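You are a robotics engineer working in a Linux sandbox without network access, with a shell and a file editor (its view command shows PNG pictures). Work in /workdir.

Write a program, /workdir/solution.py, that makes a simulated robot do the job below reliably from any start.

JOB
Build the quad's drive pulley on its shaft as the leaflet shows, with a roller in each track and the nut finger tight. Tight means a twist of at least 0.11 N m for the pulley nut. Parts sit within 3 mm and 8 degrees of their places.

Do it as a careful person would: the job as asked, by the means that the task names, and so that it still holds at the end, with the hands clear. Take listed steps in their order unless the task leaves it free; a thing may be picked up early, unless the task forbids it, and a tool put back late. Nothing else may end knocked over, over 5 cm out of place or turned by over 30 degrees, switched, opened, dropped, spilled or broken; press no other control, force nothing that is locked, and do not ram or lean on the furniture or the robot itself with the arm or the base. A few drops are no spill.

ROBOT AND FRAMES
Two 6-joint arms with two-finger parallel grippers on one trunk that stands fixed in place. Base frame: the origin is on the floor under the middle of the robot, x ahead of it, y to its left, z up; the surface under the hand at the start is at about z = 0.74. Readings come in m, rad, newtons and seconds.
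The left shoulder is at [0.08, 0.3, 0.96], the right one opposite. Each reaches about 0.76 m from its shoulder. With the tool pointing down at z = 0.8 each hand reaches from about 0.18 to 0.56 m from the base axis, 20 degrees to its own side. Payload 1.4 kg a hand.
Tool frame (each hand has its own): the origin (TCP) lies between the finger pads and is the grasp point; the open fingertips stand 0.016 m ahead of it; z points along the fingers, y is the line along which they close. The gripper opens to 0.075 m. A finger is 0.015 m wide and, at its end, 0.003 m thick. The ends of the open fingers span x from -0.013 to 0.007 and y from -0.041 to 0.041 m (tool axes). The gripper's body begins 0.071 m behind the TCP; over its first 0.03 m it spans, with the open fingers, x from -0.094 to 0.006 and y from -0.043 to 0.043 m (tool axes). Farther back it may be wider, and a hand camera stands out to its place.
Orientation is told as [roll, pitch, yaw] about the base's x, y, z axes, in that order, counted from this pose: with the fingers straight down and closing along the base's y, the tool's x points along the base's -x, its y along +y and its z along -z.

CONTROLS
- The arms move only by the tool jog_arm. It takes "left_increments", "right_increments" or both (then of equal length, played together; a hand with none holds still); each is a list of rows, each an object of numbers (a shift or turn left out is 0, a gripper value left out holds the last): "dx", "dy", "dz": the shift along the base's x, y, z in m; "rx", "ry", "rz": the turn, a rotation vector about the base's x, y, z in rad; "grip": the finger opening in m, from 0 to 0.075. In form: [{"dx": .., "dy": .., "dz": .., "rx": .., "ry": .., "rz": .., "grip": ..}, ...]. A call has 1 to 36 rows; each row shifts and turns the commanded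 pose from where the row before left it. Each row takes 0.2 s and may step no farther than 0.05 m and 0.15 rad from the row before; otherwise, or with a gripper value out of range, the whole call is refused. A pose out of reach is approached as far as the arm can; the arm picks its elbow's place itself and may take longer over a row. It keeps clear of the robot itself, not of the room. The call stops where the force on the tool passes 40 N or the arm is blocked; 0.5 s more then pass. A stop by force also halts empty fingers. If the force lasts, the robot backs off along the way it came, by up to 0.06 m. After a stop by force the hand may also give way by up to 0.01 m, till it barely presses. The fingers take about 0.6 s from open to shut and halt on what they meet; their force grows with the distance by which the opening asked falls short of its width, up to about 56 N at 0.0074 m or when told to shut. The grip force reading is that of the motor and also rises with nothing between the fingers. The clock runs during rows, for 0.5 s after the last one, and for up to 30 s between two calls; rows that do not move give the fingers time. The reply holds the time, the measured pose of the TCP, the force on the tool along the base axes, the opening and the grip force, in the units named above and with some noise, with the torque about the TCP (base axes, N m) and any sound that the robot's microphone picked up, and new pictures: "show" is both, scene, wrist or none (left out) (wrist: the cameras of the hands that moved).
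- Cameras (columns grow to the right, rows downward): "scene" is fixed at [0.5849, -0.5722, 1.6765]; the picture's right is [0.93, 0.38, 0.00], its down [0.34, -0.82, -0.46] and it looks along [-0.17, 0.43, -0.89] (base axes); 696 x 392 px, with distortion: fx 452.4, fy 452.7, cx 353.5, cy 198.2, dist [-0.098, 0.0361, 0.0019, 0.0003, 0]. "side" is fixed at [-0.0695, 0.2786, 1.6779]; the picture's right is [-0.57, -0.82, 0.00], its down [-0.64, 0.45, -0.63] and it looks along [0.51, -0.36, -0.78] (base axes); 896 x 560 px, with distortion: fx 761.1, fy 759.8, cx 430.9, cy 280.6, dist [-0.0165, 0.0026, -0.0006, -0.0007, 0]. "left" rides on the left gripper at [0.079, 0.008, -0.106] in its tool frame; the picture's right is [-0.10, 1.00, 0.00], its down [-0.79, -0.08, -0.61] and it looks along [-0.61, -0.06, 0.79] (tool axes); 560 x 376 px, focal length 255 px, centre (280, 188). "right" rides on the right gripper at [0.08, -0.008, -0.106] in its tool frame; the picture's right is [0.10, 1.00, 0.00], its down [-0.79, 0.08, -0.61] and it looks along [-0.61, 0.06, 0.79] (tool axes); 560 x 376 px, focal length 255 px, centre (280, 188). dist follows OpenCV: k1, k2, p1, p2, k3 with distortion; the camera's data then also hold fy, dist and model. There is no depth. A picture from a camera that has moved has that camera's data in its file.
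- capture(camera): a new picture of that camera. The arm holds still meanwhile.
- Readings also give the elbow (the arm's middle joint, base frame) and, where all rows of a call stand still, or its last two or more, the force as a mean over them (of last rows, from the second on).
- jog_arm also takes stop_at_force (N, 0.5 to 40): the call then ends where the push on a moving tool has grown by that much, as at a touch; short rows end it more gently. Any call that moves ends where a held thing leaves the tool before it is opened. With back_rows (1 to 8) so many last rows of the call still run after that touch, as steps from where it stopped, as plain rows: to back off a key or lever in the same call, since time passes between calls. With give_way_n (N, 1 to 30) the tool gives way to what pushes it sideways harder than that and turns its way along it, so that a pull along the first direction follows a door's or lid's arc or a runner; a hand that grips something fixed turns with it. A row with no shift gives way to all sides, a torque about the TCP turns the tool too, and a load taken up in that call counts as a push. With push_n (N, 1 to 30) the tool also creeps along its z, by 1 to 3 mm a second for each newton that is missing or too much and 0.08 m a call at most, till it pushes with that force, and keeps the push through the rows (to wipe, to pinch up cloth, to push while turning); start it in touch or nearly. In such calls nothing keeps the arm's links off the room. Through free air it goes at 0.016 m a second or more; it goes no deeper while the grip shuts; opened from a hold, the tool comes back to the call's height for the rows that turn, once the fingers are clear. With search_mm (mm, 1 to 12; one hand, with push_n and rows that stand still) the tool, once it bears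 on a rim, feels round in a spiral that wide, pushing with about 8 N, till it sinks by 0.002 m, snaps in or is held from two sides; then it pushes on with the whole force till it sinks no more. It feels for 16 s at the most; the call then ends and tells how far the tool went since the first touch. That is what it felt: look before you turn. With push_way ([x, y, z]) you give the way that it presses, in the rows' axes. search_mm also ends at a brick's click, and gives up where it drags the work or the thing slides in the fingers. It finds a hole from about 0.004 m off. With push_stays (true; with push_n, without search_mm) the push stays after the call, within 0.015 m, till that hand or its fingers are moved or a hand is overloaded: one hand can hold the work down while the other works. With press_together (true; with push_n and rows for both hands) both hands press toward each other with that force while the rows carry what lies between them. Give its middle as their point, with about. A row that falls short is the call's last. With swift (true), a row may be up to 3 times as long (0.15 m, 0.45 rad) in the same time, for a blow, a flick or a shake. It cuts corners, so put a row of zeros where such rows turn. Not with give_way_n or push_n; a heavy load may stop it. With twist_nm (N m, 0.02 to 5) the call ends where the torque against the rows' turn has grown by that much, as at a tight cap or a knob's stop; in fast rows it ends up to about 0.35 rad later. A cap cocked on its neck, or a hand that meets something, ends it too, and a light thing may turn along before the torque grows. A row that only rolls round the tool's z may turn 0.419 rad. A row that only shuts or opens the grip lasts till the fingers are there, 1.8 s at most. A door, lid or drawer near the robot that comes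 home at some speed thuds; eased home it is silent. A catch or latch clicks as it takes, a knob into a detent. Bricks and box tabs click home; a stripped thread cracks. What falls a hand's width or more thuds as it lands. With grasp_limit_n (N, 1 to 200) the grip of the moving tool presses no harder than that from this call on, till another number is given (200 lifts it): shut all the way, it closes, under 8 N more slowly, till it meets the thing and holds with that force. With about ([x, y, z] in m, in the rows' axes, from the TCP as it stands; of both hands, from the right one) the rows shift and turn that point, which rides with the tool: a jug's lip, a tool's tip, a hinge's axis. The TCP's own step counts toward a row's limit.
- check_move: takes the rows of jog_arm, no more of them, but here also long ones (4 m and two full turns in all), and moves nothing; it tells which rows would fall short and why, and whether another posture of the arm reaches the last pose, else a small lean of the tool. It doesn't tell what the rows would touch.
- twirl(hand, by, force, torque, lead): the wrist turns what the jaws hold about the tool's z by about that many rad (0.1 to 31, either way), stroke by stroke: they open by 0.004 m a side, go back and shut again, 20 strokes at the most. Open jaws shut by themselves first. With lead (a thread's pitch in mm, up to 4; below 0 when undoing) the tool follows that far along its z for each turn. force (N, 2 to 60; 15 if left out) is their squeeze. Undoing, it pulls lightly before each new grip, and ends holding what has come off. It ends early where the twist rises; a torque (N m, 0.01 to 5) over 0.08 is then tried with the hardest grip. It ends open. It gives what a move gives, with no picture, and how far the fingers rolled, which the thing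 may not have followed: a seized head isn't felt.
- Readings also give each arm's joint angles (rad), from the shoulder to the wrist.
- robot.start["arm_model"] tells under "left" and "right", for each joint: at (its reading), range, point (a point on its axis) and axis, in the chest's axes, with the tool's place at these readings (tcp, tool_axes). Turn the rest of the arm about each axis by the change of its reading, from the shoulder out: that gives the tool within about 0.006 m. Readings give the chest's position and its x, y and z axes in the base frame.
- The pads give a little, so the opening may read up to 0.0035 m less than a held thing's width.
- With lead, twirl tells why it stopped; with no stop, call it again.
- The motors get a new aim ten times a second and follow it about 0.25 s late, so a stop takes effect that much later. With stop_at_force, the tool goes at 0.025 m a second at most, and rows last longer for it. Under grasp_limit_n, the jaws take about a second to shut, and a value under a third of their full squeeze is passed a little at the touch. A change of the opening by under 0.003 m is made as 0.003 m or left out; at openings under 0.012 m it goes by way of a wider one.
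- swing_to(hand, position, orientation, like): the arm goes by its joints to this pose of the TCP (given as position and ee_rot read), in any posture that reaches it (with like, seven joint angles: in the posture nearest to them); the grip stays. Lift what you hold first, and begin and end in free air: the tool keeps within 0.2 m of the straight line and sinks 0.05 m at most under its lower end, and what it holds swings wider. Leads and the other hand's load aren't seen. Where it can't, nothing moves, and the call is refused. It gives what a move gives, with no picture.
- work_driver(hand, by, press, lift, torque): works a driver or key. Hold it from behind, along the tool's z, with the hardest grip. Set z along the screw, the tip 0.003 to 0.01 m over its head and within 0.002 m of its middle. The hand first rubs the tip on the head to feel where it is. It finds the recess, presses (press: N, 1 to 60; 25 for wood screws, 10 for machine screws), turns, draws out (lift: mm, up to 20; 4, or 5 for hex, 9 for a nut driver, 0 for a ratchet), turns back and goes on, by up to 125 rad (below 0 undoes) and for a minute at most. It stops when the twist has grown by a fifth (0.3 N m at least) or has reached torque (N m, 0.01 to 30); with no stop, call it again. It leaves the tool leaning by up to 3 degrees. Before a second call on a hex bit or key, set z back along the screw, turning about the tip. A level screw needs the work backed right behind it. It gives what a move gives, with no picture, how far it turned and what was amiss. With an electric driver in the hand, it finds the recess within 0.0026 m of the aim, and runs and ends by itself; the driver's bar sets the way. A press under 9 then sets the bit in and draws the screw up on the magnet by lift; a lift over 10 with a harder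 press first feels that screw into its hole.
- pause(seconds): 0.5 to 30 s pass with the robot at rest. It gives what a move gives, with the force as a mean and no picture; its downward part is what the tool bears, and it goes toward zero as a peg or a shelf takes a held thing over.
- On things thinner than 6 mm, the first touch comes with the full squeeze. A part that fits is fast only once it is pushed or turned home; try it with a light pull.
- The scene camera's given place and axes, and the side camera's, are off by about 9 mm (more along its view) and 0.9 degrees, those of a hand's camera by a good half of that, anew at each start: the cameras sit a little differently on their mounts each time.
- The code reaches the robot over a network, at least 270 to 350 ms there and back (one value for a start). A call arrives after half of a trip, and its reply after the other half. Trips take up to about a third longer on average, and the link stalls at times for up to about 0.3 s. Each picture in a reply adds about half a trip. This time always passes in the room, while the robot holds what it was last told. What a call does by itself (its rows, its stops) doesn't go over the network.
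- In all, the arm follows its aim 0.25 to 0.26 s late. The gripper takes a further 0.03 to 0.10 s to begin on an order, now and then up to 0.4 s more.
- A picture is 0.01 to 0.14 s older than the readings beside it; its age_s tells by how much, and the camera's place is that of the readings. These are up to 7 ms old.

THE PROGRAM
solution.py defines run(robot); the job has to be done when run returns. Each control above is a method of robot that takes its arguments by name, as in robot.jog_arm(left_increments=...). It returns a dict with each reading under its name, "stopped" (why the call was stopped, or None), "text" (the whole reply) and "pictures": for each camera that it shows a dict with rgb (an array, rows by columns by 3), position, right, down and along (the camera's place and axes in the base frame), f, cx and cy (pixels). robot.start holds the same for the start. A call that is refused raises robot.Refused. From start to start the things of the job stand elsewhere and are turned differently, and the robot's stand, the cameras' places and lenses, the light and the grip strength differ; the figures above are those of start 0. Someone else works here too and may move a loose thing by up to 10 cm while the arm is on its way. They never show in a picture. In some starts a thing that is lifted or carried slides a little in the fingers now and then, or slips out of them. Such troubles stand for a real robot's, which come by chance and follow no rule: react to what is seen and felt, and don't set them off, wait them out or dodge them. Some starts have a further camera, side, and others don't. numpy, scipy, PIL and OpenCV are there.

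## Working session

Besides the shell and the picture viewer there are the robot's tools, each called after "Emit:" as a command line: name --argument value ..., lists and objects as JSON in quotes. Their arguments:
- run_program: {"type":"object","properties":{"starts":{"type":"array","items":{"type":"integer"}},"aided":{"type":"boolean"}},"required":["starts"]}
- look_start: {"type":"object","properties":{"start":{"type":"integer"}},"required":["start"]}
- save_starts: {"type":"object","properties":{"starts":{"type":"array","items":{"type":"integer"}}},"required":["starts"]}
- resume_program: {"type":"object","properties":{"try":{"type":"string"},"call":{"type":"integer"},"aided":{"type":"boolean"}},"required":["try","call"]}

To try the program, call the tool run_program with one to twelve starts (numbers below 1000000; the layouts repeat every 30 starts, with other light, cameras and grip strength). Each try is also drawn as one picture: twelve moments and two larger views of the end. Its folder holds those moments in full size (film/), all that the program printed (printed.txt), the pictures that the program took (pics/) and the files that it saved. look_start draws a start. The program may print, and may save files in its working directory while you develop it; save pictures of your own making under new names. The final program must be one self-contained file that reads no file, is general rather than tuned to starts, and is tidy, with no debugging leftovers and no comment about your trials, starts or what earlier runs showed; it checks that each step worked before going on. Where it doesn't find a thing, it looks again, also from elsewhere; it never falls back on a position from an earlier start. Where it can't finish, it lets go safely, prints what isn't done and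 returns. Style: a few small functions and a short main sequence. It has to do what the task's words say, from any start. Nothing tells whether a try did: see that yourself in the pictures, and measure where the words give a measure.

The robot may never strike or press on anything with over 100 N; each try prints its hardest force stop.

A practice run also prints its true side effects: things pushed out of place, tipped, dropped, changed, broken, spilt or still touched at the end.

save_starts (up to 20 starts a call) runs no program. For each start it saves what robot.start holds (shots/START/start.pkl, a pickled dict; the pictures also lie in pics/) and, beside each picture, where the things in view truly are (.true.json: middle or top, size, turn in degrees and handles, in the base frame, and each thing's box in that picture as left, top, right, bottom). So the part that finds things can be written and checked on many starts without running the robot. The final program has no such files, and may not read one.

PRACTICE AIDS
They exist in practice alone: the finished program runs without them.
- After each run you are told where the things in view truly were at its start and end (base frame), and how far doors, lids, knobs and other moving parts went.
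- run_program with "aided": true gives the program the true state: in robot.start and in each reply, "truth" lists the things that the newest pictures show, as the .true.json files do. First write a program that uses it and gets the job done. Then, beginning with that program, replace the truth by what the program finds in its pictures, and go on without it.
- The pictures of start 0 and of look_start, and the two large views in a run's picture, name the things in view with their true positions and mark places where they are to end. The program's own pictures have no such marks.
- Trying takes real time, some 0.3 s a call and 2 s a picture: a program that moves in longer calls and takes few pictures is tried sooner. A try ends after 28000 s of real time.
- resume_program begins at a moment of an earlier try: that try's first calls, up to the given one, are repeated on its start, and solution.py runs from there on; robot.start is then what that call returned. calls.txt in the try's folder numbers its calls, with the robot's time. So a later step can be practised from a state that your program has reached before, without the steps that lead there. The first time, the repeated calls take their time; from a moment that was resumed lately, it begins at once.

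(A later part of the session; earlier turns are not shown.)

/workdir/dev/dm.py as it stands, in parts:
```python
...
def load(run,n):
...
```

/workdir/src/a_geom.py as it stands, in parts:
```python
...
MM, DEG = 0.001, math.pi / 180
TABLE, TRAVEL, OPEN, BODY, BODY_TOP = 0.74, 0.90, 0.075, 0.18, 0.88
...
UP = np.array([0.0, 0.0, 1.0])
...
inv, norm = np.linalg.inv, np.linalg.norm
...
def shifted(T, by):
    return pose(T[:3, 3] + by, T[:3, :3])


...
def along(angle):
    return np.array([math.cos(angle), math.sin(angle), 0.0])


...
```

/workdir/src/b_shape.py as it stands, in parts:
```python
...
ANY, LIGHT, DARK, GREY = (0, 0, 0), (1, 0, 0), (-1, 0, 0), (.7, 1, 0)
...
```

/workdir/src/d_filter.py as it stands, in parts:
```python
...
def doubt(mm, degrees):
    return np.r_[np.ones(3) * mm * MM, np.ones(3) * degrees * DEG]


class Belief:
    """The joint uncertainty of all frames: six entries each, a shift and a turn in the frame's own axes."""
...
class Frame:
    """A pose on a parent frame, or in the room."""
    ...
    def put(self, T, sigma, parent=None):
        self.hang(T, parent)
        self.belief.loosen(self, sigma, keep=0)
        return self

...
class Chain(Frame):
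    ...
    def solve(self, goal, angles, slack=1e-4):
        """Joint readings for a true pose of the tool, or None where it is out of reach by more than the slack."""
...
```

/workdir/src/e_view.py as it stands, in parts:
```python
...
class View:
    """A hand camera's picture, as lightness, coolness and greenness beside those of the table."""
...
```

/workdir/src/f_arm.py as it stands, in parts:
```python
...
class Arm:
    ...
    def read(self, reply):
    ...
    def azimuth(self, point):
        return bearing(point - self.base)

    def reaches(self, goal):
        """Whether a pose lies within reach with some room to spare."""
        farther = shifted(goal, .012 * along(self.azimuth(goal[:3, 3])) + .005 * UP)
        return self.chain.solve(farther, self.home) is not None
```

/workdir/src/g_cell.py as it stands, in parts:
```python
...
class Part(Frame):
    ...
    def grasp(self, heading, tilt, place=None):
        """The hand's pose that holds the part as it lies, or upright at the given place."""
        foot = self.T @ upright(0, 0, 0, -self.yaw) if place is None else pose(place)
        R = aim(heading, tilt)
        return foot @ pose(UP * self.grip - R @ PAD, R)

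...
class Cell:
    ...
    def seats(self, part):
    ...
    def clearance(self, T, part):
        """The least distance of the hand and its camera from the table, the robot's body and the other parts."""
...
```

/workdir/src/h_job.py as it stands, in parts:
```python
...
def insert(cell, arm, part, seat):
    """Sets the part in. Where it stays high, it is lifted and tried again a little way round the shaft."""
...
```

```bash
cd /workdir && cat src/h_job.py; cat dev/debug.py; cat dev/mk
```

```text
# ---------------------------------------------------------------- handling

def inspect(cell, part):
    """Looks at a loose part from above and finds it anew, since it may have been moved."""
    for turn in (0, 0, .5, -.5):
        believed = part.place
        arm = cell.use(cell.nearest_arm(believed))
        arm.travel(cell.viewpoint(arm, believed + UP * part.height / 2, arm.azimuth(believed) + turn))
        view = arm.view()
        score, place = cell.search(view, part, believed)
        if score > UNSEEN + .1:
            posture = view.best_posture(part.shape, part.postures(place), cell.others(part))
            tipped = 6 if lean(posture) > .1 else .3
            part.lay(posture, doubt((6, 6, 5 if part.rest else .3), (tipped, tipped, 3)))
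            if score > FOUND - .1 * bool(turn) and part in view.fit(cell.stack + [part], cell.others()):
                return
    part.known = False
    raise Trouble(f'the {part.name} is not in sight')


def take(cell, arm, part, tilt, heading):
    """Comes down on a part in three steps with a look after each, grips it and lifts it."""
    part.tried.append((arm, tilt))
    part.hang(part.T @ upright(0, 0, 0, heading + part.skew(heading) - part.yaw))
    cell.belief.loosen(part, doubt(.5, 0))
    for height in (.043, .015, .003):
        arm.travel(shifted(part.grasp(heading, tilt), UP * height), grip=part.width + (.016 if part.flats else .022))
        if not cell.look(arm, part) and height > .02:
            raise Trouble(f'the {part.name} has been moved')
        heading = part.yaw if part.flats else heading
    arm.settle(part.grasp(heading, tilt), .8 * MM, 4)
    arm.jog(rest=3, grip=0, grasp_limit_n=GENTLE if part in cell.rollers else FIRM)
    if abs(arm.gap - part.width + .001) > .003:
        raise Trouble(f'the fingers missed the {part.name}')
    aside = apply(inv(arm.hand.T), apply(part.T, UP * part.grip))[1]
    part.hang(shifted(part.T, -aside * arm.hand.T[:3, 1]), arm.hand)
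    arm.load, part.taken_at = part, shifted(arm.hand.T, cell.way_out(part))
    arm.settle(shifted(part.taken_at, .025 * UP), .006, speed=.06)
    watch(cell, arm, part)


def watch(cell, arm, part):
    """Sees how the part sits in the fingers, where it may slide, and where the shaft is."""
    cell.belief.loosen(part, doubt((.2, .2, 1), part.radius / .06), about=UP * part.grip)
    view = arm.view()
    if part not in view.fit(cell.stack + [part], cell.others()) and part not in cell.rollers:
        cell.belief.loosen(part, doubt((1.5, 1.5, 3), 5), about=UP * part.grip)
        if not view.fit([part], cell.others()):
            raise Trouble(f'the {part.name} has shifted in the fingers')
    if abs(lean(part.local) - 180 * DEG + part.tried[-1][1]) > 12 * DEG:
        raise Trouble(f'the {part.name} has tipped in the fingers')


def bring(cell, arm, part, seat):
    """Carries the part over its seat. A wide one stops short at first, where it does not hide the shaft."""
    over = part.carried(seat, max(.028 + seat.entry, TABLE + cell.shaft.height + .02 - seat.place[2]))
    if part.radius > .04:
        side = np.sign(arm.azimuth(part.place) - arm.azimuth(seat.place))
        over = turned(over, arm.base, UP * side * .19)
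    arm.travel(over, over[2, 3])
    cell.belief.loosen(arm.hand, doubt(1, .2))
    line_up(cell, arm, part, seat, (.026, .018))


def line_up(cell, arm, part, seat, rises):
    for rise in rises:
        watch(cell, arm, part)
        arm.move(part.carried(seat, seat.entry + rise), speed=.08)


def pressed(arm, part, seat, rise, lag):
    """The hand's aim for a part that lags above this height. It lies nearer, since a pressing arm spreads."""
    return shifted(part.carried(seat, rise), -.35 * max(0, lag) * along(arm.azimuth(seat.place)))


def wriggle(arm, middle, count):
    """Shakes the hand along a cross, wider with each try."""
    size, heading = min(.003 + .002 * count, .009), arm.hand.yaw + count * 45 * DEG
    corners = [shifted(middle, size * along(heading + a * DEG)) for a in (0, 180, 90, 270)]
    arm.move(*corners[:2], middle, *corners[2:], middle, speed=.015, onward=True)


def lower(cell, arm, part, seat, rise=None, shakes=5):
    """Lets the part down until it rests, and wriggles it where it sticks."""
    if rise is None:
        line_up(cell, arm, part, seat, (.011, .006))
        rise = seat.entry + .003
        arm.move(part.carried(seat, rise), speed=.03)
    stalls = []
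    while True:
        before, guided = part.above(seat), part.height > .028 and rise < seat.entry - .007
        rise -= .005
        arm.move(pressed(arm, part, seat, rise, before - rise - .004), speed=.03, onward=True,
                 **({'grasp_limit_n': GENTLE} if guided else {}))
        height = part.above(seat)
        if before - height < .002 and height - rise > (.007 if height < seat.entry + .002 else .013):
            count = sum(stall < height + .004 for stall in stalls)
            if height < SEATED or count == shakes:
                return arm.move(pressed(arm, part, seat, height - .003, .003), onward=True)
            wriggle(arm, pressed(arm, part, seat, rise, height - rise), count)
            stalls.append(height)
            rise += .005


def tuck(cell, arm, part, seat):
    """Dips one side of a small part in first, moves that side against what it meets, and levels the part."""
    if part in cell.rollers:
        side = math.copysign(1, wrap(seat.yaw - arm.azimuth(seat.place)))
        dip, path = (17 * side, 0, 0), [(turn * side, (-1.5, y * side, 0)) for turn, y in ((0, -2), (-4, 3), (-3, 1.5))]
    else:
        out = along(arm.azimuth(seat.place) - seat.yaw)
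        dip, path = 12 * np.cross(UP, out), [(0, -3 * out), (0, 0 * out), (0, 0 * out)]
    lower(cell, arm, part, seat.varied(*path[0], dip), shakes=0)
    height = part.above(seat)
    arm.move(pressed(arm, part, seat.varied(*path[1], dip), height - .004, .004),
             pressed(arm, part, seat.varied(*path[1]), height - .006, .005), speed=.025, onward=True)
    lower(cell, arm, part, seat.varied(*path[2]), height - .004, shakes=5 * (part is cell.washer))


def catch_thread(cell, arm, nut, seat):
    """Sets the nut on the shaft's end, turns it a little, and tells whether it then withstands a light pull."""
    tuck(cell, arm, nut, seat)
    height = min(nut.above(seat), seat.entry)
    arm.move(*arc(pressed(arm, nut, seat, height - .007, .007), seat.place, seat.sweep * DEG), onward=True)
    seat, height = seat.varied(seat.sweep), nut.above(seat)
    arm.move(nut.carried(seat, height + .016), speed=.03, onward=True)
    if nut.above(seat) > height + .004:
        return False
    arm.move(nut.carried(seat, height), onward=True)
    return True


def insert(cell, arm, part, seat):
    """Sets the part in. Where it stays high, it is lifted and tried again a little way round the shaft."""
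    method = catch_thread if part is cell.nut else tuck if part.height < .02 else lower
    for nudge in NUDGES:
        caught = method(cell, arm, part, seat.varied(nudge))
        cell.jostle(4 if part in cell.rollers else 1.5)
        if caught is True or part.above(seat) < SEATED:
            return
        cell.belief.loosen(part, doubt((1, 1, 1.5), 3), about=UP * part.grip)
        arm.move(shifted(arm.hand.T, UP * (seat.entry + .024 - part.above(seat))), speed=.05, onward=True)
    raise Trouble(f'the {part.name} sticks')


def behold(cell, arm, part, heading):
    """Looks for a part on the shaft, from other sides too if need be."""
    for turn in (0, -.5, .5):
        arm.travel(cell.viewpoint(arm, part.place + UP * part.height, heading + turn, .18))
        if cell.look(arm, part):
            return True
        cell.belief.loosen(arm.hand, doubt(3, .6))
    return False


def let_go(cell, arm, part, seat):
    """Opens, draws back and checks by eye that the part sits at its place."""
    heading = arm.hand.yaw
    rise = seat.entry - .003 if part is cell.nut else 0
    part.put(seat.T @ upright(0, 0, rise, wrap(part.yaw - seat.yaw)), doubt((.4, .4, .9), (.2, .2, 2)), seat.parent)
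    arm.jog(rest=2, grip=part.width + (.007 if part in cell.rollers else .014))
    if part is cell.nut:
        return
    if part is cell.sleeve:
        part.shape = sleeve_shape(ANY, ANY)
    if part in cell.rollers:
        cell.belief.loosen(part, doubt((2, 0, 0), 0))
    if not behold(cell, arm, part, heading) or part.above(seat) > .004:
        raise Trouble(f'the {part.name} does not sit at its place')
    if part in cell.rollers:
        cell.tracks.remove(seat)
    else:
        cell.stack.append(part)


def arc(T, centre, angle):
    return [turned(T, centre, UP * a) for a in np.linspace(0, angle, math.ceil(abs(angle) / .135) + 1)[1:]]


def turn_sheave(cell, arm, angle):
    """Pinches the sliding sheave's rim between two ribs and turns it on the shaft."""
    sheave, centre = cell.sliding, cell.shaft.place
    heading = arm.azimuth(centre) - angle / 2
    side = max((heading - 90 * DEG, heading + 90 * DEG), key=lambda a: abs(wrap(a - sheave.yaw, sheave.period)))
    for tilt in TILTS[1:]:
        pinch = sheave.grasp(heading, tilt, sheave.place + .0475 * along(side) + .004 * UP)
        if all(cell.workable(arm, T, None, -1) for T in (pinch, turned(pinch, centre, UP * angle))):
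            break
    offset = inv(sheave.T) @ pinch
    cell.use(arm).travel(shifted(pinch, .025 * UP), grip=.016)
    cell.look(arm)
    arm.move(shifted(sheave.T @ offset, .008 * UP))
    arm.settle(sheave.T @ offset)
    arm.jog(rest=3, grip=0, grasp_limit_n=FIRM)
    start = arm.hand.yaw
    arm.move(*arc(arm.hand.T, cell.shaft.place, angle))
    sheave.local = sheave.local @ upright(0, 0, 0, wrap(arm.hand.yaw - start))
    cell.belief.loosen(sheave, doubt((.2, .2, 0), (0, 0, 3)))
    arm.jog(rest=2, grip=.014)
    if not behold(cell, arm, sheave, arm.azimuth(centre)):
        raise Trouble('the sliding sheave is not in sight')


def stroke(cell, arm, tilt, start, end):
    """Takes the nut by two flats and turns it clockwise. Tells how far it went and whether it came to a stop."""
    nut = cell.nut
    heading = start + wrap(nut.yaw - start - 10 * DEG, nut.period) + 10 * DEG
    arm.move(*arc(shifted(arm.hand.T, .002 * UP), nut.place, heading - arm.hand.yaw), speed=.2)
    cell.look(arm)
    for rise in (.001, .003, -.002):
        arm.settle(shifted(nut.grasp(heading, tilt), UP * rise), 1 * MM)
        arm.jog(rest=3, grip=0, grasp_limit_n=FIRM)
        if abs(arm.gap - nut.width) < .004:
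            break
        arm.jog(rest=2, grip=.033)
    else:
        raise Trouble('the fingers missed the nut')
    heading = arm.hand.yaw
    reply = arm.move(*arc(arm.hand.T, nut.place, end - heading), speed=.1, twist_nm=TIGHT)
    angle = wrap(heading - arm.hand.yaw)
    arm.jog(rest=2, grip=.033)
    height = max(nut.seat, nut.local[2, 3] - LEAD * angle / (2 * math.pi))
    nut.local = upright(0, 0, height, heading - angle - cell.shaft.yaw)
    return angle, bool(reply['stopped'])


def tighten(cell):
    """Runs the nut down the thread until it lies on the washer and twice resists the twist."""
    nut, arm = cell.nut, cell.use(cell.nearest_arm(cell.shaft.place))
    azimuth = arm.azimuth(nut.place)
    for half, tilt in itertools.product((60 * DEG, 30 * DEG), TILTS[1:5]):
        if all(arm.reaches(nut.grasp(azimuth + a, tilt)) for a in (-half - 10 * DEG, 0, half + 12 * DEG)):
            break
    arm.travel(shifted(nut.grasp(azimuth, tilt), .025 * UP), grip=.033)
    cell.look(arm)
    arm.move(nut.grasp(azimuth, tilt))
    stops = 0
    for _ in range(int(10 * math.pi / half)):
        angle, stopped = stroke(cell, arm, tilt, azimuth + half - 30 * DEG, azimuth - half)
        stops = stops + 1 if stopped and angle < 20 * DEG else int(stopped)
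        if stops >= 2 and nut.local[2, 3] < nut.seat + .003:
            return
    raise Trouble('the nut is not tight')


def fetch(cell, part):
    """Finds and takes the part. Where no hand could bring it to a seat, the sliding sheave is turned first."""
    if not part.known:
        cell.survey([part])
    if not part.known:
        raise Trouble(f'the {part.name} is nowhere in sight')
    inspect(cell, part)
    for _ in range(4):
        seats = cell.seats(part)
        way = cell.plan(part, seats)
        if way:
            arm, tilt, heading, seat = way
            take(cell, cell.use(arm), part, tilt, heading)
            return arm, seat
        if seats[0].parent is not cell.sliding:
            break
        arm = cell.nearest_arm(part.place)
        wanted = arm.azimuth(cell.shaft.place) + part.skew(arm.azimuth(part.place))
        turn_sheave(cell, arm, np.clip(min((wrap(wanted - seat.yaw) for seat in seats), key=abs), -80 * DEG, 80 * DEG))
    raise Trouble(f'the {part.name} is out of reach')


def free_hands(cell, part):
    """Sets a held part back where it was taken, and opens and raises the hands."""
    for arm in cell.arms:
        if arm.load:
            with contextlib.suppress(Slipped):
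                arm.travel(shifted(part.taken_at, .02 * UP), TRAVEL + .03)
                arm.settle(part.taken_at, .003, 3, speed=.03, grasp_limit_n=GENTLE)
        if arm.hand.place[2] < TRAVEL or part.parent is arm.hand:
            arm.jog(rest=2, grip=arm.gap + .012)
            if part.parent is arm.hand:
                part.hang(part.T)
            arm.move(shifted(arm.hand.T, .03 * UP))
    part.put(upright(*part.place[:2], TABLE + part.rest), doubt(20, 0))


def fit(cell, part):
    """Fetches a part and sets it in its place, starting over where a step fails."""
    for _ in range(5):
        try:
            arm, seat = fetch(cell, part)
            bring(cell, arm, part, seat)
            with contextlib.suppress(Slipped):
                insert(cell, arm, part, seat)
            return let_go(cell, arm, part, seat)
        except Trouble as trouble:
            print(f'Starting over, since {trouble}.')
            free_hands(cell, part)
    raise Trouble(f'the {part.name} could not be fitted')


def build(cell, left):
    cell.survey([cell.finned, cell.sleeve, cell.sliding, cell.rollers[0], cell.ramp, cell.washer, cell.nut])
    tray = cell.rollers[0].T if cell.rollers[0].known else None
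    while left:
        if left[0] in cell.rollers and tray is not None:
            left[0].lay(tray, doubt(20, 0))
        fit(cell, left[0])
        del left[0]
    tighten(cell)


def run(robot):
    cell = Cell(robot)
    left = cell.parts[1:]
    try:
        build(cell, left)
        print('The pulley is built and its nut is tight.')
    except (Trouble, robot.Refused) as trouble:
        print(f'Stopped, since {trouble}. Not done:', ', '.join([part.name for part in left] + ['tightening the nut']))
    for arm in cell.arms:
        with contextlib.suppress(Trouble, robot.Refused):
            arm.jog(rest=2, grip=max(arm.gap, .033))
            arm.park()


# ======== development only
import sys, traceback, pickle, io
np.set_printoptions(suppress=True,linewidth=200,precision=1,floatmode='fixed')
LOG=open('log.txt','w',buffering=1); DBG=dict(n=0,cell=None,truth=[],calls=0)
def log(*a): print(*a,file=LOG)
def V(v): return '['+' '.join(f'{x:.1f}' for x in v)+']'
def who():
    f=sys._getframe(2); out=[]
    while f and f.f_code.co_name not in('run','_run'):
        if f.f_code.co_name not in('jog','move','_move','_jog','view','look','_fit','retry','_view','fit','fetch','_fitp','_read','insist','attempt'): out.append(f.f_code.co_name)
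        f=f.f_back
    return '/'.join(out[:2][::-1])
_rd=Arm.read
def _read(self,r): _rd(self,r); DBG['calls']+=DBG['cell'] is not None
Arm.read=_read
_j=Arm.jog
def _jog(self,steps=(),*a,**k):
    r=_j(self,steps,*a,**k); c=DBG['cell']; step=np.sum(steps,0) if len(steps) else np.zeros(6); DBG['reply']=r
    if r.get('pictures'): DBG['rgb']=r['pictures'][self.side]['rgb']; DBG['truth']=r.get('truth') or []
    if c and r.get('pictures'):
        K=DBG.setdefault('K',[(t['name'],np.array(t['centre'])) for t in self.robot.start.get('truth') or []])
        for t in DBG['truth']:
            p=np.array(t['centre']); old=[q for n,q in K if n==t['name']]
            if p[2]<.772 and not any(q.parent in[a.hand for a in c.arms] for q in c.parts) and not any(norm(p-q)<.004 for q in old):
                K.append((t['name'],p))
                if old and (len(old)>=6 or 'roller' not in t['name']): log('MOVED',t['name'],V(p*1000),'tilt',t['tilt'],'from',V(min(old,key=lambda q:norm(p-q))*1000))
    if 'show' in k and not step.any(): return r
    lag=step_between(self.aimed,self.chain.forward(self.chain.angles)[0])/doubt(1,1); held=[p for p in c.parts if p.parent is self.hand] if c else []
    extra=''.join(f' {p.name[:4]}{V((p.place-c.shaft.place)*1000)} {lean(p.T)/DEG:.1f}' for p in held)
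    snd=[l for l in r['text'].split('\n') if any(w in l.lower() for w in('sound','thud','click','crack','heard','felt','search'))]
    log(f"{DBG['calls']} {r['time']:.0f}s {self.side[0]} {who()} d{V(step[:3]*1000)}{f'rz{step[5]/DEG:.0f}' if abs(step[5])>.05 else ''} lag{V(lag)} Fz{self.force[2]:.0f} Tz{r[self.side+'_ft_torque'][2]:.2f} g{self.gap*1000:.1f}/{r[self.side+'_gripper_force']:.0f}{extra}",r['stopped'] or '',*snd)
    return r
Arm.jog=_jog
_f=View.fit
def _fit(self,bodies,others=(),**k):
    seen=_f(self,bodies,others,**k); DBG['n']+=1; rgb=DBG['rgb']; sc=2; c=DBG['cell']
    im=cv2.resize(np.ascontiguousarray(rgb[:290,:,::-1]),None,fx=sc,fy=sc,interpolation=cv2.INTER_CUBIC); out=[]
    for b in bodies:
        oth=[x for x in others if x is not b]; o=Outline(self,b.shape,b.T,oth); name=getattr(b,'name','fingers')
        for p in o.uv: cv2.circle(im,tuple((((p+.5)*sc-.5)*16).astype(int)),13,(0,0,255) if b in seen else(255,0,255),-1,cv2.LINE_AA,4)
        if b in c.stack and b not in seen and b is not bodies[-1]: continue
        s=f"{name[:3]}{'' if b in seen else '(NO)'} {self.rate(b.shape,b.T,oth):.2f}"
        if name!='fingers' and (b is bodies[-1] or b is c.sliding and c.ramp not in c.stack or b is c.shaft):
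            if b is not c.shaft and (b not in c.stack or b is bodies[-1]): s+=f' {V((b.place-(c.shaft.place if b.parent else 0))*1000)} l{lean(b.T)/DEG:.1f}'
            if b.period: s+=f' y{b.yaw/DEG:.1f}'
            mid=apply(b.T,UP*b.height/2); t=[t for t in DBG['truth'] if name in t['name']]
            if b is c.shaft: s+=V(b.place[:2]*1000)
            elif t: t=min(t,key=lambda t:norm(mid-t['centre'])); s+=f" err{V((mid-t['centre'])*1000)} t{t['tilt']}"+(f" y{t['yaw']}" if b.period else '')
        out.append(s)
    if 'take' in who() or 'watch' in who() or 'behold' in who() or 'inspect' in who(): pickle.dump(dict(who=who(),png=cv2.imencode('.png',rgb)[1],cam=self.camera.T,f=self.focal,c=self.centre,free=np.packbits(self.free),table=[a.table_colour for a in c.arms if a.camera is self.camera][0],name=bodies[-1].name,T=bodies[-1].T,all=[(b.name,b.T) for b in others],truth=DBG['truth']),open(f"d{DBG['n']:03d}.pkl",'wb'))
    cv2.putText(im,f"{DBG['n']} {who()}",(sc*150,sc*12),0,.6,(0,255,255),2); cv2.imwrite(f"v{DBG['n']:03d}.jpg",im,[1,88])
    log(f"  v{DBG['n']} c{DBG['calls']} {who()}:",' | '.join(out)); return seen
View.fit=_fit
_ci=Cell.__init__
def _init(self,robot): _ci(self,robot); DBG['cell']=self
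Cell.__init__=_init
_pl=Cell.plan
def _plan(self,part,*a,**k):
    r=_pl(self,part,*a,**k); log('PLAN',part.name,V(part.place*1000),*([r[0].side,V(np.array([r[1],r[2],wrap(r[3].yaw-part.skew(r[2]))])/DEG)] if r else ['none'])); return r
Cell.plan=_plan
_ti=Trouble.__init__
def _tinit(self,*a): Exception.__init__(self,*a); log('TROUBLE',*a,who())
Trouble.__init__=_tinit
class _P(pickle.Pickler):
    def persistent_id(s,o):
        if o is DBG['cell'].arms[0].robot: return 'robot'
        if isinstance(o,type) and globals().get(o.__name__) is o: return o.__name__
def save(tag):
    with open(f"cell_{DBG['calls']}.pkl",'wb') as f: _P(f).dump(DBG['cell'])
    log('SAVED',tag,DBG['calls'])
def restore(robot,path):
    class U(pickle.Unpickler):
        def persistent_load(s,p): return robot if p=='robot' else globals()[p]
    DBG['cell']=U(open('/workdir/runs/'+path,'rb')).load(); DBG['calls']=int(path.split('_')[-1][:-4]); c=DBG['cell']
    for p in c.parts: p.shape=globals()[p.name.split()[0]+'_shape'](*[ANY,ANY]*(p is c.sleeve and p in c.stack))
    for a in c.arms: a.fingers.shape=None
    return c
_ft=fit
def _fitp(cell,part,*a): save(part.name); return _ft(cell,part,*a)
fit=_fitp
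_r=run
def run(robot):
    try: _r(robot); save('end')
    except Exception: log(traceback.format_exc()); print(traceback.format_exc().split('\n')[-2])
#!/bin/bash
cd /workdir; if [ "$1" = final ]; then cat src/*.py > solution.py; else cat src/*.py dev/debug.py $1 > solution.py; fi; python -m py_compile solution.py; wc -l solution.py
```

```bash
cd /workdir && ls runs | tail -30; cat dev/sm dev/lc dev/vs dev/rs; cat dev/res.py; dev/sm '038_start*'
```

```text
031_start4
032_start4
033_start4
034_start0
034_start1
034_start10
034_start5
034_start7
034_start8
035_start10
036_start0
036_start1
036_start10
036_start13
036_start14
036_start15
036_start18
036_start8
037_start2
037_start20
037_start24
037_start9
038_start30
038_start31
038_start32
038_start39
038_start44
038_start45
038_start50
038_start54
#!/usr/bin/env python
# summary of runs: attempts per part, troubles, moved things
import sys,glob,re
for d in sorted(glob.glob('/workdir/runs/'+sys.argv[1]),key=lambda d:(d.split('/')[-1][:3],int(re.findall(r'start(\d+)',d)[0]))):
    L=open(d+'/log.txt').read().split('\n'); out=[]; ev=[]
    for l in L:
        if l.startswith('SAVED') : out.append([l.split()[1][:3],1,0,0])
        elif re.match(r'\d+ \d+s . \S*insert d',l): out[-1][1]+=1
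        elif 'wriggle d' in l: out[-1][2]+=1
        if re.match(r'\d+ .*(limit at|thud|crack|blocked)',l): ev.append(l[:40]+'..'+l[l.find('stopped') if 'stopped' in l else -80:][:90])
        if l.startswith(('TROUBLE','MOVED')) or 'Error' in l: ev.append(f'[{out[-1][0] if out else ""}] '+l[:110])
    print(d.split('_')[-1],' '.join(f"{n}{a if a>1 else ''}{'w%d'%w if w else ''}" for n,a,w,_ in out),*['\n     '+e for e in ev[:7]])
#!/bin/bash
# lc RUN from to(lines) : compact log
f=$(ls -d /workdir/runs/$1 2>/dev/null || ls -d /workdir/runs/$1*)/log.txt
sed -n "/$2/,\$p" $f | grep -v '^    \|Traceback\|^  File' | sed -E 's/_r\///; s/insert\///; s/^([0-9]+) [0-9]+s /\1 /; s/lag\[([^ ]*) ([^ ]*) ([^ ]*) [^]]*\]/L[\1 \2 \3]/; s/ (fin|sle) -?[0-9.]+ \|//g; s/ Tz-?0.0[0-9]//; s/-0\.0\b/0/g; s/\b0\.0\b/0/g' | sed -n "${3:-1,60}p" | cut -c1-200
#!/usr/bin/env python
import sys,glob,cv2
sys.path.insert(0,'/workdir/dev'); import sheet
d=glob.glob('/workdir/runs/'+sys.argv[1])[0]; crop=eval(sys.argv[2]); cols=int(sys.argv[3]); sc=float(sys.argv[4]); ims=[]
for n in sys.argv[5:]:
    im=cv2.imread(f'{d}/v{int(n):03d}.jpg')
    if crop: im=im[crop[1]*2:crop[3]*2,crop[0]*2:crop[2]*2].copy()
    im=cv2.resize(im,None,fx=sc,fy=sc,interpolation=cv2.INTER_AREA if sc<1 else cv2.INTER_CUBIC); cv2.putText(im,n,(3,im.shape[0]-5),0,.6,(0,255,255),2); ims.append(im)
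sheet.sheet(ims,cols)
#!/bin/bash
# rs run tag [extra] : build a resume program
cd /workdir; d=$(basename runs/$1_*); n=$(grep "SAVED $2" runs/$d/log.txt | sed -n "${4:-1}p" | awk '{print $NF}')
(echo "RES='$d/cell_$n.pkl'; FIRST=$3"; cat ${5:-dev/res.py}) > tmp/extra.py; dev/mk tmp/extra.py; echo $d $n; sed -n "${n}p" runs/$d/calls.txt
def _r(robot):
    cell=restore(robot,RES); todo=cell.parts[1:-1][FIRST:]
    tray=cell.rollers[0].T if cell.rollers[0].parent is None else upright(.47,cell.shaft.place[1]-.175,.748)
    for part in todo:
        if part in cell.rollers: part.lay(tray,doubt(20,0))
        fit(cell,part)
start30 fin sle sli2w2 rol rol rol rol rol rol ram was nut end 
     [ram] MOVED ramp plate [544.0 -355.0 752.0] tilt 0 from [591.0 -316.0 752.0] 
     [ram] TROUBLE the ramp plate has been moved build/take 
     [nut] TROUBLE the nut has shifted in the fingers take/watch
start31 fin2 sle sli rol2 rol2 rol rol rol2 rol ram wasw2 nut3 end 
     [nut] TROUBLE the nut has shifted in the fingers line_up/watch 
     [nut] MOVED pulley nut [478.0 -357.0 758.0] tilt 49 from [469.0 -353.0 761.0] 
     [nut] TROUBLE the nut has shifted in the fingers line_up/watch 
     [nut] MOVED pulley nut [478.0 -352.0 758.0] tilt 49 from [478.0 -357.0 758.0] 
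     [nut] TROUBLE the nut is not in sight build/inspect 
     [nut] TROUBLE the nut is nowhere in sight build 
     [nut] TROUBLE the nut is nowhere in sight build
start32 fin sle sliw1 rol rol rol rol rol rol ram wasw1 nut end
start39 fin slew2 sli rol2 rol2 rol rol rol2 rol2 ram wasw1 nut2 end 
     [nut] TROUBLE the nut is out of reach build 
     [nut] TROUBLE the nut has tipped in the fingers line_up/watch 
     [nut] TROUBLE the nut has been moved build/take 
     [nut] TROUBLE the nut has been moved build/take 
     [nut] TROUBLE the nut is out of reach build 
     [nut] TROUBLE the nut could not be fitted build
start44 fin3w3 slew2 sli2w4 rol rol rol rol rol rol ram end 
     [fin] MOVED finned sheave [489.0 120.0 755.0] tilt 0 from [436.0 87.0 755.0] 
     [fin] TROUBLE the finned sheave has been moved build/take 
     [sle] TROUBLE the sleeve has shifted in the fingers take/watch 
     [sle] TROUBLE the sleeve has shifted in the fingers take/watch 
     [ram] TROUBLE the ramp plate is out of reach build 
     [ram] TROUBLE the ramp plate is out of reach build 
     [ram] TROUBLE the ramp plate is out of reach build
start45 fin2 sle sli rol rol2 rol rol rol rol ram end 
     [sle] MOVED pulley sleeve [461.0 156.0 760.0] tilt 0 from [480.0 73.0 760.0] 
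     [sle] TROUBLE the sleeve has been moved build/take 
     [sle] TROUBLE the sleeve is not in sight build/inspect 
     [ram] TROUBLE the ramp plate is out of reach build 
     [ram] TROUBLE the ramp plate is out of reach build 
     [ram] TROUBLE the ramp plate is out of reach build 
     [ram] TROUBLE the ramp plate is out of reach build
start50 finw1 sle sli end 
     [sli] TROUBLE the sliding sheave is nowhere in sight build 
     [sli] TROUBLE the sliding sheave is nowhere in sight build 
     [sli] TROUBLE the sliding sheave is nowhere in sight build 
     [sli] TROUBLE the sliding sheave is nowhere in sight build 
     [sli] TROUBLE the sliding sheave is nowhere in sight build 
     [sli] TROUBLE the sliding sheave could not be fitted build
start54 fin sle sli rol2 rol rol rol rol rol ram was nut end 
     [ram] MOVED ramp plate [581.0 -192.0 752.0] tilt 0 from [603.0 -143.0 752.0] 
     [ram] TROUBLE the ramp plate has been moved build/take
```

View /workdir/start0/pics/000_side.png

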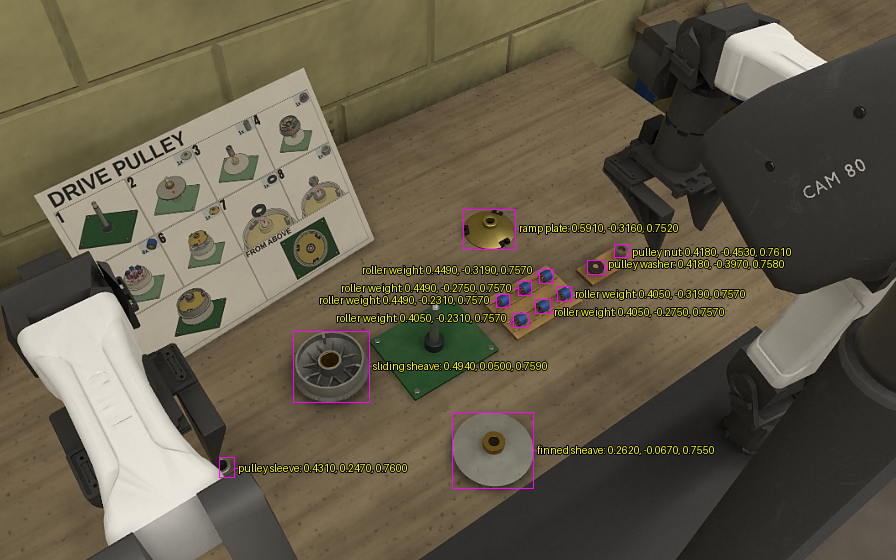

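```bash
cd /workdir && for s in 44 45; do dev/lc 038_start$s 'SAVED ramp' 1,14; done; python - <<'E'
import json,glob,numpy as np
for s in range(30):
    import pickle
    fs=glob.glob(f'shots/{s}/pics/*scene*.true.json')
    t=json.load(open(fs[0]))
    if s==0: print(str(t)[:600])
    things=t if isinstance(t,list) else t.get('things',t)
    out=[]
    for x in things:
        n=x['name']; c=x.get('centre') or x.get('middle')
        if 'roller' in n: continue
        out.append(f"{n.replace('pulley ','')[:4]}({c[0]:.2f},{c[1]:.2f})")
    print(s,' '.join(out))
E
```

```text
SAVED ramp plate 611
612 r inspect/travel d[107.9 -211.7 24.0]rz11 L[3.0 -1.4 -2.0] Fz-3 g21.5/0 
  v127 c613 build/inspect: ram 0.39 [733.4 -320.5 739.9] l0.2 y60.2 err[-8.7 -11.5 0.4] t0 y151.0
PLAN ramp plate [733.4 -320.5 739.9] none
614 r turn_sheave/travel d[-58.2 175.3 -18.4]rz50 L[-1.0 -1.2 -1.4] Fz-3 g21.5/0 
615 r turn_sheave/travel d[1.0 1.2 -35.3] L[1.3 0.9 1.7] Fz1 g17.0/0 
  v128 c616 build/turn_sheave: sha 0.00[540.3 -106.8] | sli 0.46 [-0.2 -0.6 52.3] l0.1 y-101.7 err[-7.9 -6.4 0.3] t0 y109.0
617 r build/turn_sheave d[-1.0 -0.3 -17.3] L[-1.0 0 -6.4] Fz-0 g17.0/0 
618 r build/turn_sheave d[0 0 0] L[-1.1 0 -7.2] Fz0 g2.7/55 
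619 r build/turn_sheave d[-40.0 -12.3 0.1]rz-54 L[-1.5 0.8 0.8] Fz-1 g2.7/55 
620 r build/turn_sheave d[0 0 0] L[-2.4 0.2 0.8] Fz-1 g13.8/0 
621 r behold/travel d[-0.3 -0.1 59.8] L[-1.3 0.9 -0.8] Fz-1 g13.8/0 
622 r behold/travel d[-36.5 24.1 58.6]rz27 L[2.4 -0.6 6.5] Fz-3 g13.8/0 
  v129 c623 turn_sheave/behold: sha 0.36[540.4 -106.7] | sli 0.36 [-0.5 0.1 52.3] l0.1 y-155.6 err[-7.2 -6.7 0.3] t0 y55.0
SAVED ramp plate 539
540 r inspect/travel d[-0.1 -0.1 16.0] L[0.4 0.2 2.3] Fz-3 g21.3/0 
541 r inspect/travel d[119.6 -184.2 4.7]rz35 L[-2.0 -0.2 -0.3] Fz-1 Tz-0.10 g21.3/0 
  v121 c542 build/inspect: ram 0.32 [740.1 -226.9 740.0] l0.1 y115.8 err[-5.0 -10.9 0.5] t0 y-33.0
PLAN ramp plate [740.1 -226.9 740.0] none
543 r turn_sheave/travel d[-71.4 117.3 -6.9]rz12 L[2.9 -0.2 1.8] Fz-2 g21.3/0 
544 r turn_sheave/travel d[-2.7 0.2 -38.8] L[-1.8 -0.6 -3.2] Fz1 g15.6/0 
  v122 c545 build/turn_sheave: sha 0.38[545.5 -56.7] | sli 0.47 [-0.1 -0.6 52.3] l0.2 y-119.0 err[-2.6 -6.4 0.2] t0 y-149.0
546 r build/turn_sheave d[1.5 1.1 -13.3] L[0.8 -0.5 0.4] Fz-1 g15.6/0 
547 r turn_sheave/settle d[-0.7 0.5 -8.4] L[0.3 1.4 4.0] Fz-0 g15.6/0 
548 r turn_sheave/settle d[-0.3 -1.4 -4.0] L[0.6 1.1 1.2] Fz2 g15.6/0 
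549 r build/turn_sheave d[0 0 0] L[-1.8 0 0.1] Fz2 g2.7/50 
550 r build/turn_sheave d[11.4 4.2 0]rz15 L[0 -2.3 0.6] Fz0 g2.7/50 
551 r build/turn_sheave d[0 0 0] L[0 -1.4 1.1] Fz0 g13.7/0 
{'time_s': 0.0, 'things': [{'name': 'finned sheave', 'centre': [0.262, -0.067, 0.755], 'size': [0.11, 0.11, 0.03], 'yaw': 99.0, 'tilt': 0, 'foot_top_z': [0.74, 0.77], 'box': [287, 141, 333, 181]}, {'name': 'pulley sleeve', 'centre': [0.431, 0.247, 0.76], 'size': [0.024, 0.024, 0.04], 'yaw': -31.0, 'tilt': 0, 'foot_top_z': [0.74, 0.78], 'box': [414, 74, 425, 92]}, {'name': 'sliding sheave', 'centre': [0.494, 0.05, 0.759], 'size': [0.11, 0.11, 0.038], 'yaw': 72.0, 'tilt': 0, 'foot_top_z': [0.74, 0.778], 'box': [396, 128, 442, 171]}, {'name': 'roller weight', 'centre': [0.405, -0.231, 0.757], 'si
0 finn(0.26,-0.07) slee(0.43,0.25) slid(0.49,0.05) ramp(0.59,-0.32) wash(0.42,-0.40) nut(0.42,-0.45)
1 finn(0.49,0.39) slee(0.39,0.06) slid(0.60,0.02) ramp(0.60,-0.35) wash(0.47,-0.30) nut(0.47,-0.35)
2 finn(0.64,-0.14) slee(0.50,0.35) slid(0.55,0.19) ramp(0.33,0.01) wash(0.47,-0.30) nut(0.46,-0.34)
3 finn(0.41,0.24) slee(0.53,0.21) slid(0.63,0.26) ramp(0.36,-0.02) wash(0.47,-0.25) nut(0.47,-0.29)
4 finn(0.34,0.14) slee(0.58,0.35) slid(0.61,0.23) ramp(0.64,-0.01) wash(0.47,-0.20) nut(0.47,-0.25)
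5 finn(0.40,0.19) slee(0.60,0.21) slid(0.51,0.36) ramp(0.67,-0.17) wash(0.47,-0.30) nut(0.47,-0.35)
6 finn(0.40,0.24) slee(0.38,-0.04) slid(0.66,-0.18) ramp(0.35,-0.19) wash(0.47,-0.40) nut(0.47,-0.45) leaf(0.68,0.14)
7 finn(0.43,0.39) slee(0.59,0.40) slid(0.51,0.22) ramp(0.62,-0.09) wash(0.47,-0.25) nut(0.47,-0.30)
8 finn(0.33,-0.05) slee(0.51,0.28) slid(0.61,0.05) ramp(0.63,-0.21) wash(0.47,-0.30) nut(0.47,-0.35)
9 finn(0.53,0.20) slee(0.47,0.39) slid(0.64,0.05) ramp(0.63,-0.13) wash(0.47,-0.30) nut(0.47,-0.34)
10 finn(0.63,0.02) slee(0.30,0.28) slid(0.54,0.31) ramp(0.65,-0.27) wash(0.47,-0.30) nut(0.47,-0.35)
11 finn(0.39,0.22) slee(0.49,0.30) slid(0.33,0.04) ramp(0.67,-0.09) wash(0.47,-0.25) nut(0.47,-0.30)
12 finn(0.46,0.23) slee(0.41,0.38) slid(0.31,0.04) ramp(0.66,0.16) wash(0.47,-0.25) nut(0.47,-0.29)
13 finn(0.44,0.25) slee(0.53,0.14) slid(0.65,0.12) ramp(0.39,-0.05) wash(0.52,-0.35) nut(0.52,-0.40)
14 finn(0.44,0.09) slee(0.68,-0.12) slid(0.57,0.30) ramp(0.74,-0.31) wash(0.52,-0.40) nut(0.52,-0.45)
15 finn(0.44,0.23) slee(0.48,0.07) slid(0.43,-0.07) ramp(0.74,-0.22) wash(0.52,-0.35) nut(0.52,-0.40)
16 finn(0.37,0.21) slee(0.61,0.33) slid(0.56,0.17) ramp(0.70,-0.05) wash(0.47,-0.30) nut(0.47,-0.35)
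17 finn(0.33,0.18) slee(0.54,0.14) slid(0.52,0.36) ramp(0.34,-0.04) wash(0.47,-0.30) nut(0.47,-0.35)
18 finn(0.38,0.18) slee(0.47,0.29) slid(0.64,0.26) ramp(0.62,0.05) wash(0.47,-0.25) nut(0.47,-0.30)
19 finn(0.46,0.38) slee(0.53,0.25) slid(0.63,0.17) ramp(0.44,-0.36) wash(0.47,-0.20) nut(0.47,-0.25)
20 finn(0.37,0.15) slee(0.55,0.18) slid(0.49,0.41) ramp(0.40,-0.00) wash(0.52,-0.25) nut(0.52,-0.29)
21 finn(0.35,0.10) slee(0.34,0.26) slid(0.60,0.29) ramp(0.63,0.07) wash(0.47,-0.25) nut(0.47,-0.29)
22 finn(0.39,0.09) slee(0.55,0.13) slid(0.68,0.03) ramp(0.36,-0.05) wash(0.52,-0.35) nut(0.52,-0.40)
23 finn(0.59,0.34) slee(0.49,0.12) slid(0.60,0.16) ramp(0.41,-0.06) wash(0.52,-0.30) nut(0.52,-0.35)
24 finn(0.49,0.26) slee(0.40,0.07) slid(0.46,0.40) ramp(0.60,-0.14) wash(0.47,-0.20) nut(0.46,-0.23)
25 finn(0.45,0.30) slee(0.46,0.11) slid(0.61,0.15) ramp(0.33,-0.16) wash(0.47,-0.30) nut(0.47,-0.35)
26 finn(0.51,0.13) slee(0.39,-0.09) slid(0.45,0.29) ramp(0.68,-0.26) wash(0.47,-0.35) nut(0.47,-0.40)
27 finn(0.61,0.25) slee(0.30,0.15) slid(0.57,0.42) ramp(0.67,0.06) wash(0.47,-0.20) nut(0.47,-0.25)
28 finn(0.42,0.31) slee(0.55,0.29) slid(0.63,0.24) ramp(0.37,0.02) wash(0.47,-0.25) nut(0.47,-0.30)
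29 finn(0.49,0.26) slee(0.54,0.12) slid(0.66,-0.16) ramp(0.73,-0.34) wash(0.52,-0.35) nut(0.52,-0.40)
```

```bash
cd /workdir && cat tmp/n.py | head -40; ls runs/038_start44/*.pkl | grep cell; cat dev/dm.py; cat dev/ed.py
```

```text
import sys,glob,pickle,types,time
exec(''.join(open(f).read() for f in sorted(glob.glob('/workdir/src/*.py'))))
sys.path.insert(0,'/workdir/dev'); import sheet
np.set_printoptions(suppress=True,precision=1,linewidth=200)
def view(d):
    B=Belief(); rgb=cv2.imdecode(d['png'],1); arm=types.SimpleNamespace(camera=Frame(B).put(d['cam'],doubt(.3,.05)),table_colour=d['table'],fingers_known=False)
    free=np.unpackbits(d['free'])[:376*560].reshape(376,560); er=cv2.erode; cv2.erode=lambda *a,**k: free
    v=View(dict(f=d['f'],cx=d['c'][0]+.5,cy=d['c'][1]+.5,rgb=rgb),arm); cv2.erode=er; return v,B,rgb
ims=[]
for s in (2,9,20,24):
    for k in range(4):
        d=pickle.load(open(f'runs/037_start{s}/nut{k}.pkl','rb')); v,B,rgb=view(d)
        nut=Part(B,'nut',nut_shape(),NUT_PATCHES,(11,10),(19,6.5),16,106,60,True)
        places=GRID+UP*(TABLE+.016); places=places[norm(places[:,:2]-d['T'][:2,3],axis=1)<.1]; places=places[norm(places[:,:2]-d['T'][:2,3],axis=1)>.013]; sc=v.scan(nut.patches,places); p=places[sc.argmax()]
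        t0=time.time(); T=v.best_posture(nut.shape,nut.postures(p),[]); tp=6 if lean(T)>.1 else .3
        nut.lay(T,doubt((6,6,3),(tp,tp,3))); ok=v.fit([nut]); t={o['name']:o for o in d['truth']}; n=t['pulley nut']
        err=(apply(nut.T,UP*.005)-apply(d['T'],UP*.002)-np.subtract(n['centre'],t['pulley washer']['centre']))*1000
        print(s,k,f'{sc.max():.2f} {v.rate(nut.shape,nut.T):.2f} lean {lean(nut.T)/DEG:.0f}/{n["tilt"]} dir {bearing(nut.T[:3,2])/DEG:.0f} yaw {wrap(nut.yaw,60*DEG)/DEG:.0f}/{n["yaw"]+90} err',err,f'{time.time()-t0:.1f}s')
runs/038_start44/cell_153.pkl
runs/038_start44/cell_18.pkl
runs/038_start44/cell_250.pkl
runs/038_start44/cell_336.pkl
runs/038_start44/cell_376.pkl
runs/038_start44/cell_416.pkl
runs/038_start44/cell_466.pkl
runs/038_start44/cell_516.pkl
runs/038_start44/cell_557.pkl
runs/038_start44/cell_611.pkl
runs/038_start44/cell_851.pkl
"""dm.py RUN crop cols scale n... : overlay + refit of the dumped part with the present model"""
import sys,glob,pickle,types
exec(''.join(open(f).read() for f in sorted(glob.glob('/workdir/src/*.py'))))
sys.path.insert(0,'/workdir/dev'); import sheet
np.set_printoptions(suppress=True,precision=1,linewidth=200)
SH={'shaft':shaft_shape,'finned sheave':finned_shape,'sleeve':sleeve_shape,'sliding sheave':sliding_shape,'ramp plate':ramp_shape,'roller':roller_shape,'washer':washer_shape,'nut':nut_shape}
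def load(run,n):
    d=pickle.load(open(glob.glob(f'/workdir/runs/{run}*')[0]+f'/d{int(n):03d}.pkl','rb')); B=Belief()
    rgb=cv2.imdecode(d['png'],1); arm=types.SimpleNamespace(camera=Frame(B).put(d['cam'],doubt(0,0)),table_colour=d['table'],fingers_known=False)
    free=np.unpackbits(d['free'])[:376*560].reshape(376,560)
    er=cv2.erode; cv2.erode=lambda *a,**k: free
    v=View(dict(f=d['f'],cx=d['c'][0]+.5,cy=d['c'][1]+.5,rgb=rgb),arm); cv2.erode=er
    bodies=[]
    for name,T in d['all']: b=Frame(B,SH[name]()).put(T,doubt(0,0)); b.name=name; bodies.append(b)
    return d,rgb,v,B,bodies
def draw(v,rgb,bs,others,crop,sc):
    im=cv2.resize(np.ascontiguousarray(rgb[crop[1]:crop[3],crop[0]:crop[2],::-1]),None,fx=sc,fy=sc,interpolation=cv2.INTER_CUBIC); im=cv2.convertScaleAbs(im,alpha=1.4)
    for b in bs:
        for p in Outline(v,b.shape,b.T,[o for o in others if o is not b]).uv: cv2.circle(im,tuple((((p-crop[:2]+.5)*sc-.5)*16).astype(int)),15,(0,0,255),-1,cv2.LINE_AA,4)
    return im
if __name__=='__main__':
    run,crop,cols,sc,name=sys.argv[1],eval(sys.argv[2]),int(sys.argv[3]),float(sys.argv[4]),sys.argv[5]; ims=[]
    for n in sys.argv[6:]:
        d,rgb,v,B,bodies=load(run,n); c=[b for b in bodies if name in b.name]; b=min(c,key=lambda b:norm(b.place-d['cam'][:3,3]-.12*d['cam'][:3,2])); T=b.T; oth=[o for o in bodies if o is not b]
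        r0=v.rate(b.shape,T,oth); B.loosen(b,doubt(1,1)); ok=v.fit([b],bodies)
        st=step_between(T,b.T)/doubt(1,1); h=bearing(d['cam'][:3,2]); R=rot(-UP*h)
        print(n,d['who'],f'{r0:.2f} -> {v.rate(b.shape,b.T,oth):.2f}',bool(ok),'fwd/left/up',R@st[:3],'deg',R@st[3:]); ims.append(draw(v,rgb,[b],bodies,crop,sc))
    sheet.sheet(ims,cols)
def sub(f,a,b,n=1):
    f='/workdir/'+(f if '/' in f else 'src/'+f); s=open(f).read(); assert a in s,(f,a); open(f,'w').write(s.replace(a,b) if n==0 else s.replace(a,b,n))
def between(f,a,b,new):
    f='/workdir/'+(f if '/' in f else 'src/'+f); s=open(f).read(); i=s.index(a); j=s.index(b,i) if b else len(s); open(f,'w').write(s[:i]+new+s[j:])
```

```bash
cd /workdir && cat > dev/off.py <<'E'
"""offline: load source + a saved cell"""
import sys,glob,pickle,types,time
exec(''.join(open(f).read() for f in sorted(glob.glob('/workdir/src/*.py'))))
sys.path.insert(0,'/workdir/dev'); import sheet
np.set_printoptions(suppress=True,precision=1,linewidth=200)
def cellof(path):
    class U(pickle.Unpickler):
        def persistent_load(s,p): return None if p=='robot' else globals()[p]
    c=U(open('/workdir/runs/'+path,'rb')).load()
    for p in c.parts: p.shape=globals()[p.name.split()[0]+'_shape'](*[ANY,ANY]*(p is c.sleeve and p in c.stack))
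    return c
def viewof(d,cam=doubt(.3,.05)):
    B=Belief(); rgb=cv2.imdecode(d['png'],1); arm=types.SimpleNamespace(camera=Frame(B).put(d['cam'],cam),table_colour=d['table'],fingers_known=False)
    free=np.unpackbits(d['free'])[:376*560].reshape(376,560); er=cv2.erode; cv2.erode=lambda *a,**k: free
    v=View(dict(f=d['f'],cx=d['c'][0]+.5,cy=d['c'][1]+.5,rgb=rgb),arm); cv2.erode=er; return v,B,rgb
E
cat > tmp/r.py <<'E'
exec(open('/workdir/dev/off.py').read())
for path in ('038_start44/cell_851.pkl', sorted(glob.glob('runs/038_start45/cell_*'),key=lambda p:int(p.split('_')[-1][:-4]))[-1][5:]):
    c=cellof(path); arm=c.arms[0]; p=c.ramp
    print(p.place*1000, norm((p.place-arm.base)[:2]), arm.base, arm.chain.errors/DEG)
    for t in range(40,80,5):
        az=arm.azimuth(p.place); low=p.grasp(az,t*DEG); high=shifted(low,UP*(TRAVEL-low[2,3])); mid=shifted(low,UP*.045)
        def margin(T):
            for m in np.arange(-.03,.08,.002):
                if arm.chain.solve(shifted(T,m*along(az)),arm.home) is None: return round(m*1000)
        seat=c.seats(p)[0]; put=p.grasp(arm.azimuth(seat.place),t*DEG,seat.place)
        print(t,'clear %.0f'%(c.clearance(low,p)*1000),'margin',margin(low),margin(mid),margin(high),'put',arm.reaches(put), '%.0f'%(c.clearance(put,p)*1000))
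E
python tmp/r.py
```

```text
[ 732.6 -322.4  740. ] 0.6731412022594817 [ 0.1 -0.3  0.9] [-1.1  0.7 -0.5  3.3 -0.8 -1.6]
40 clear 37 margin -10 -14 -30 put True 7
45 clear 25 margin 10 6 -10 put True 7
50 clear 12 margin 28 26 12 put True 7
55 clear -1 margin 44 44 32 put True 6
60 clear -13 margin 58 60 50 put True 6
65 clear -26 margin 72 74 66 put True 5
70 clear -39 margin None None None put True 5
75 clear -51 margin None None None put True 4
[ 740.5 -226.2  740. ] 0.6844142153488938 [ 0.1 -0.3  0.9] [-0.8  0.   0.3  1.1 -0.  -1.6]
40 clear 37 margin -20 -24 -30 put True 7
45 clear 25 margin -2 -4 -20 put True 7
50 clear 12 margin 16 14 0 put True 7
55 clear -1 margin 34 32 20 put True 6
60 clear -13 margin 48 48 40 put True 6
65 clear -26 margin 60 62 56 put True 5
70 clear -39 margin 70 74 70 put True 5
75 clear -51 margin 78 None None put True 4
```

```bash
cd /workdir && ls runs/038_start50 | head -20; ls runs/038_start50/pics | head -20; dev/lc 038_start50 '' 1,24; dev/vs 038_start50 None 2 .6 7 8 9 10
```

```text
calls.txt
cell_131.pkl
cell_18.pkl
cell_224.pkl
cell_83.pkl
d010.pkl
d011.pkl
d012.pkl
d013.pkl
d014.pkl
d015.pkl
d016.pkl
d017.pkl
d018.pkl
d019.pkl
d020.pkl
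d021.pkl
d022.pkl
d023.pkl
d024.pkl
000_left.json
000_left.png
000_right.json
000_right.png
000_scene.json
000_scene.png
000_side.json
000_side.png
003_right.json
003_right.png
006_right.json
006_right.png
009_right.json
009_right.png
011_right.json
011_right.png
015_left.json
015_left.png
018_left.json
018_left.pngsed: -e expression #1, char 0: no previous regular expression
```

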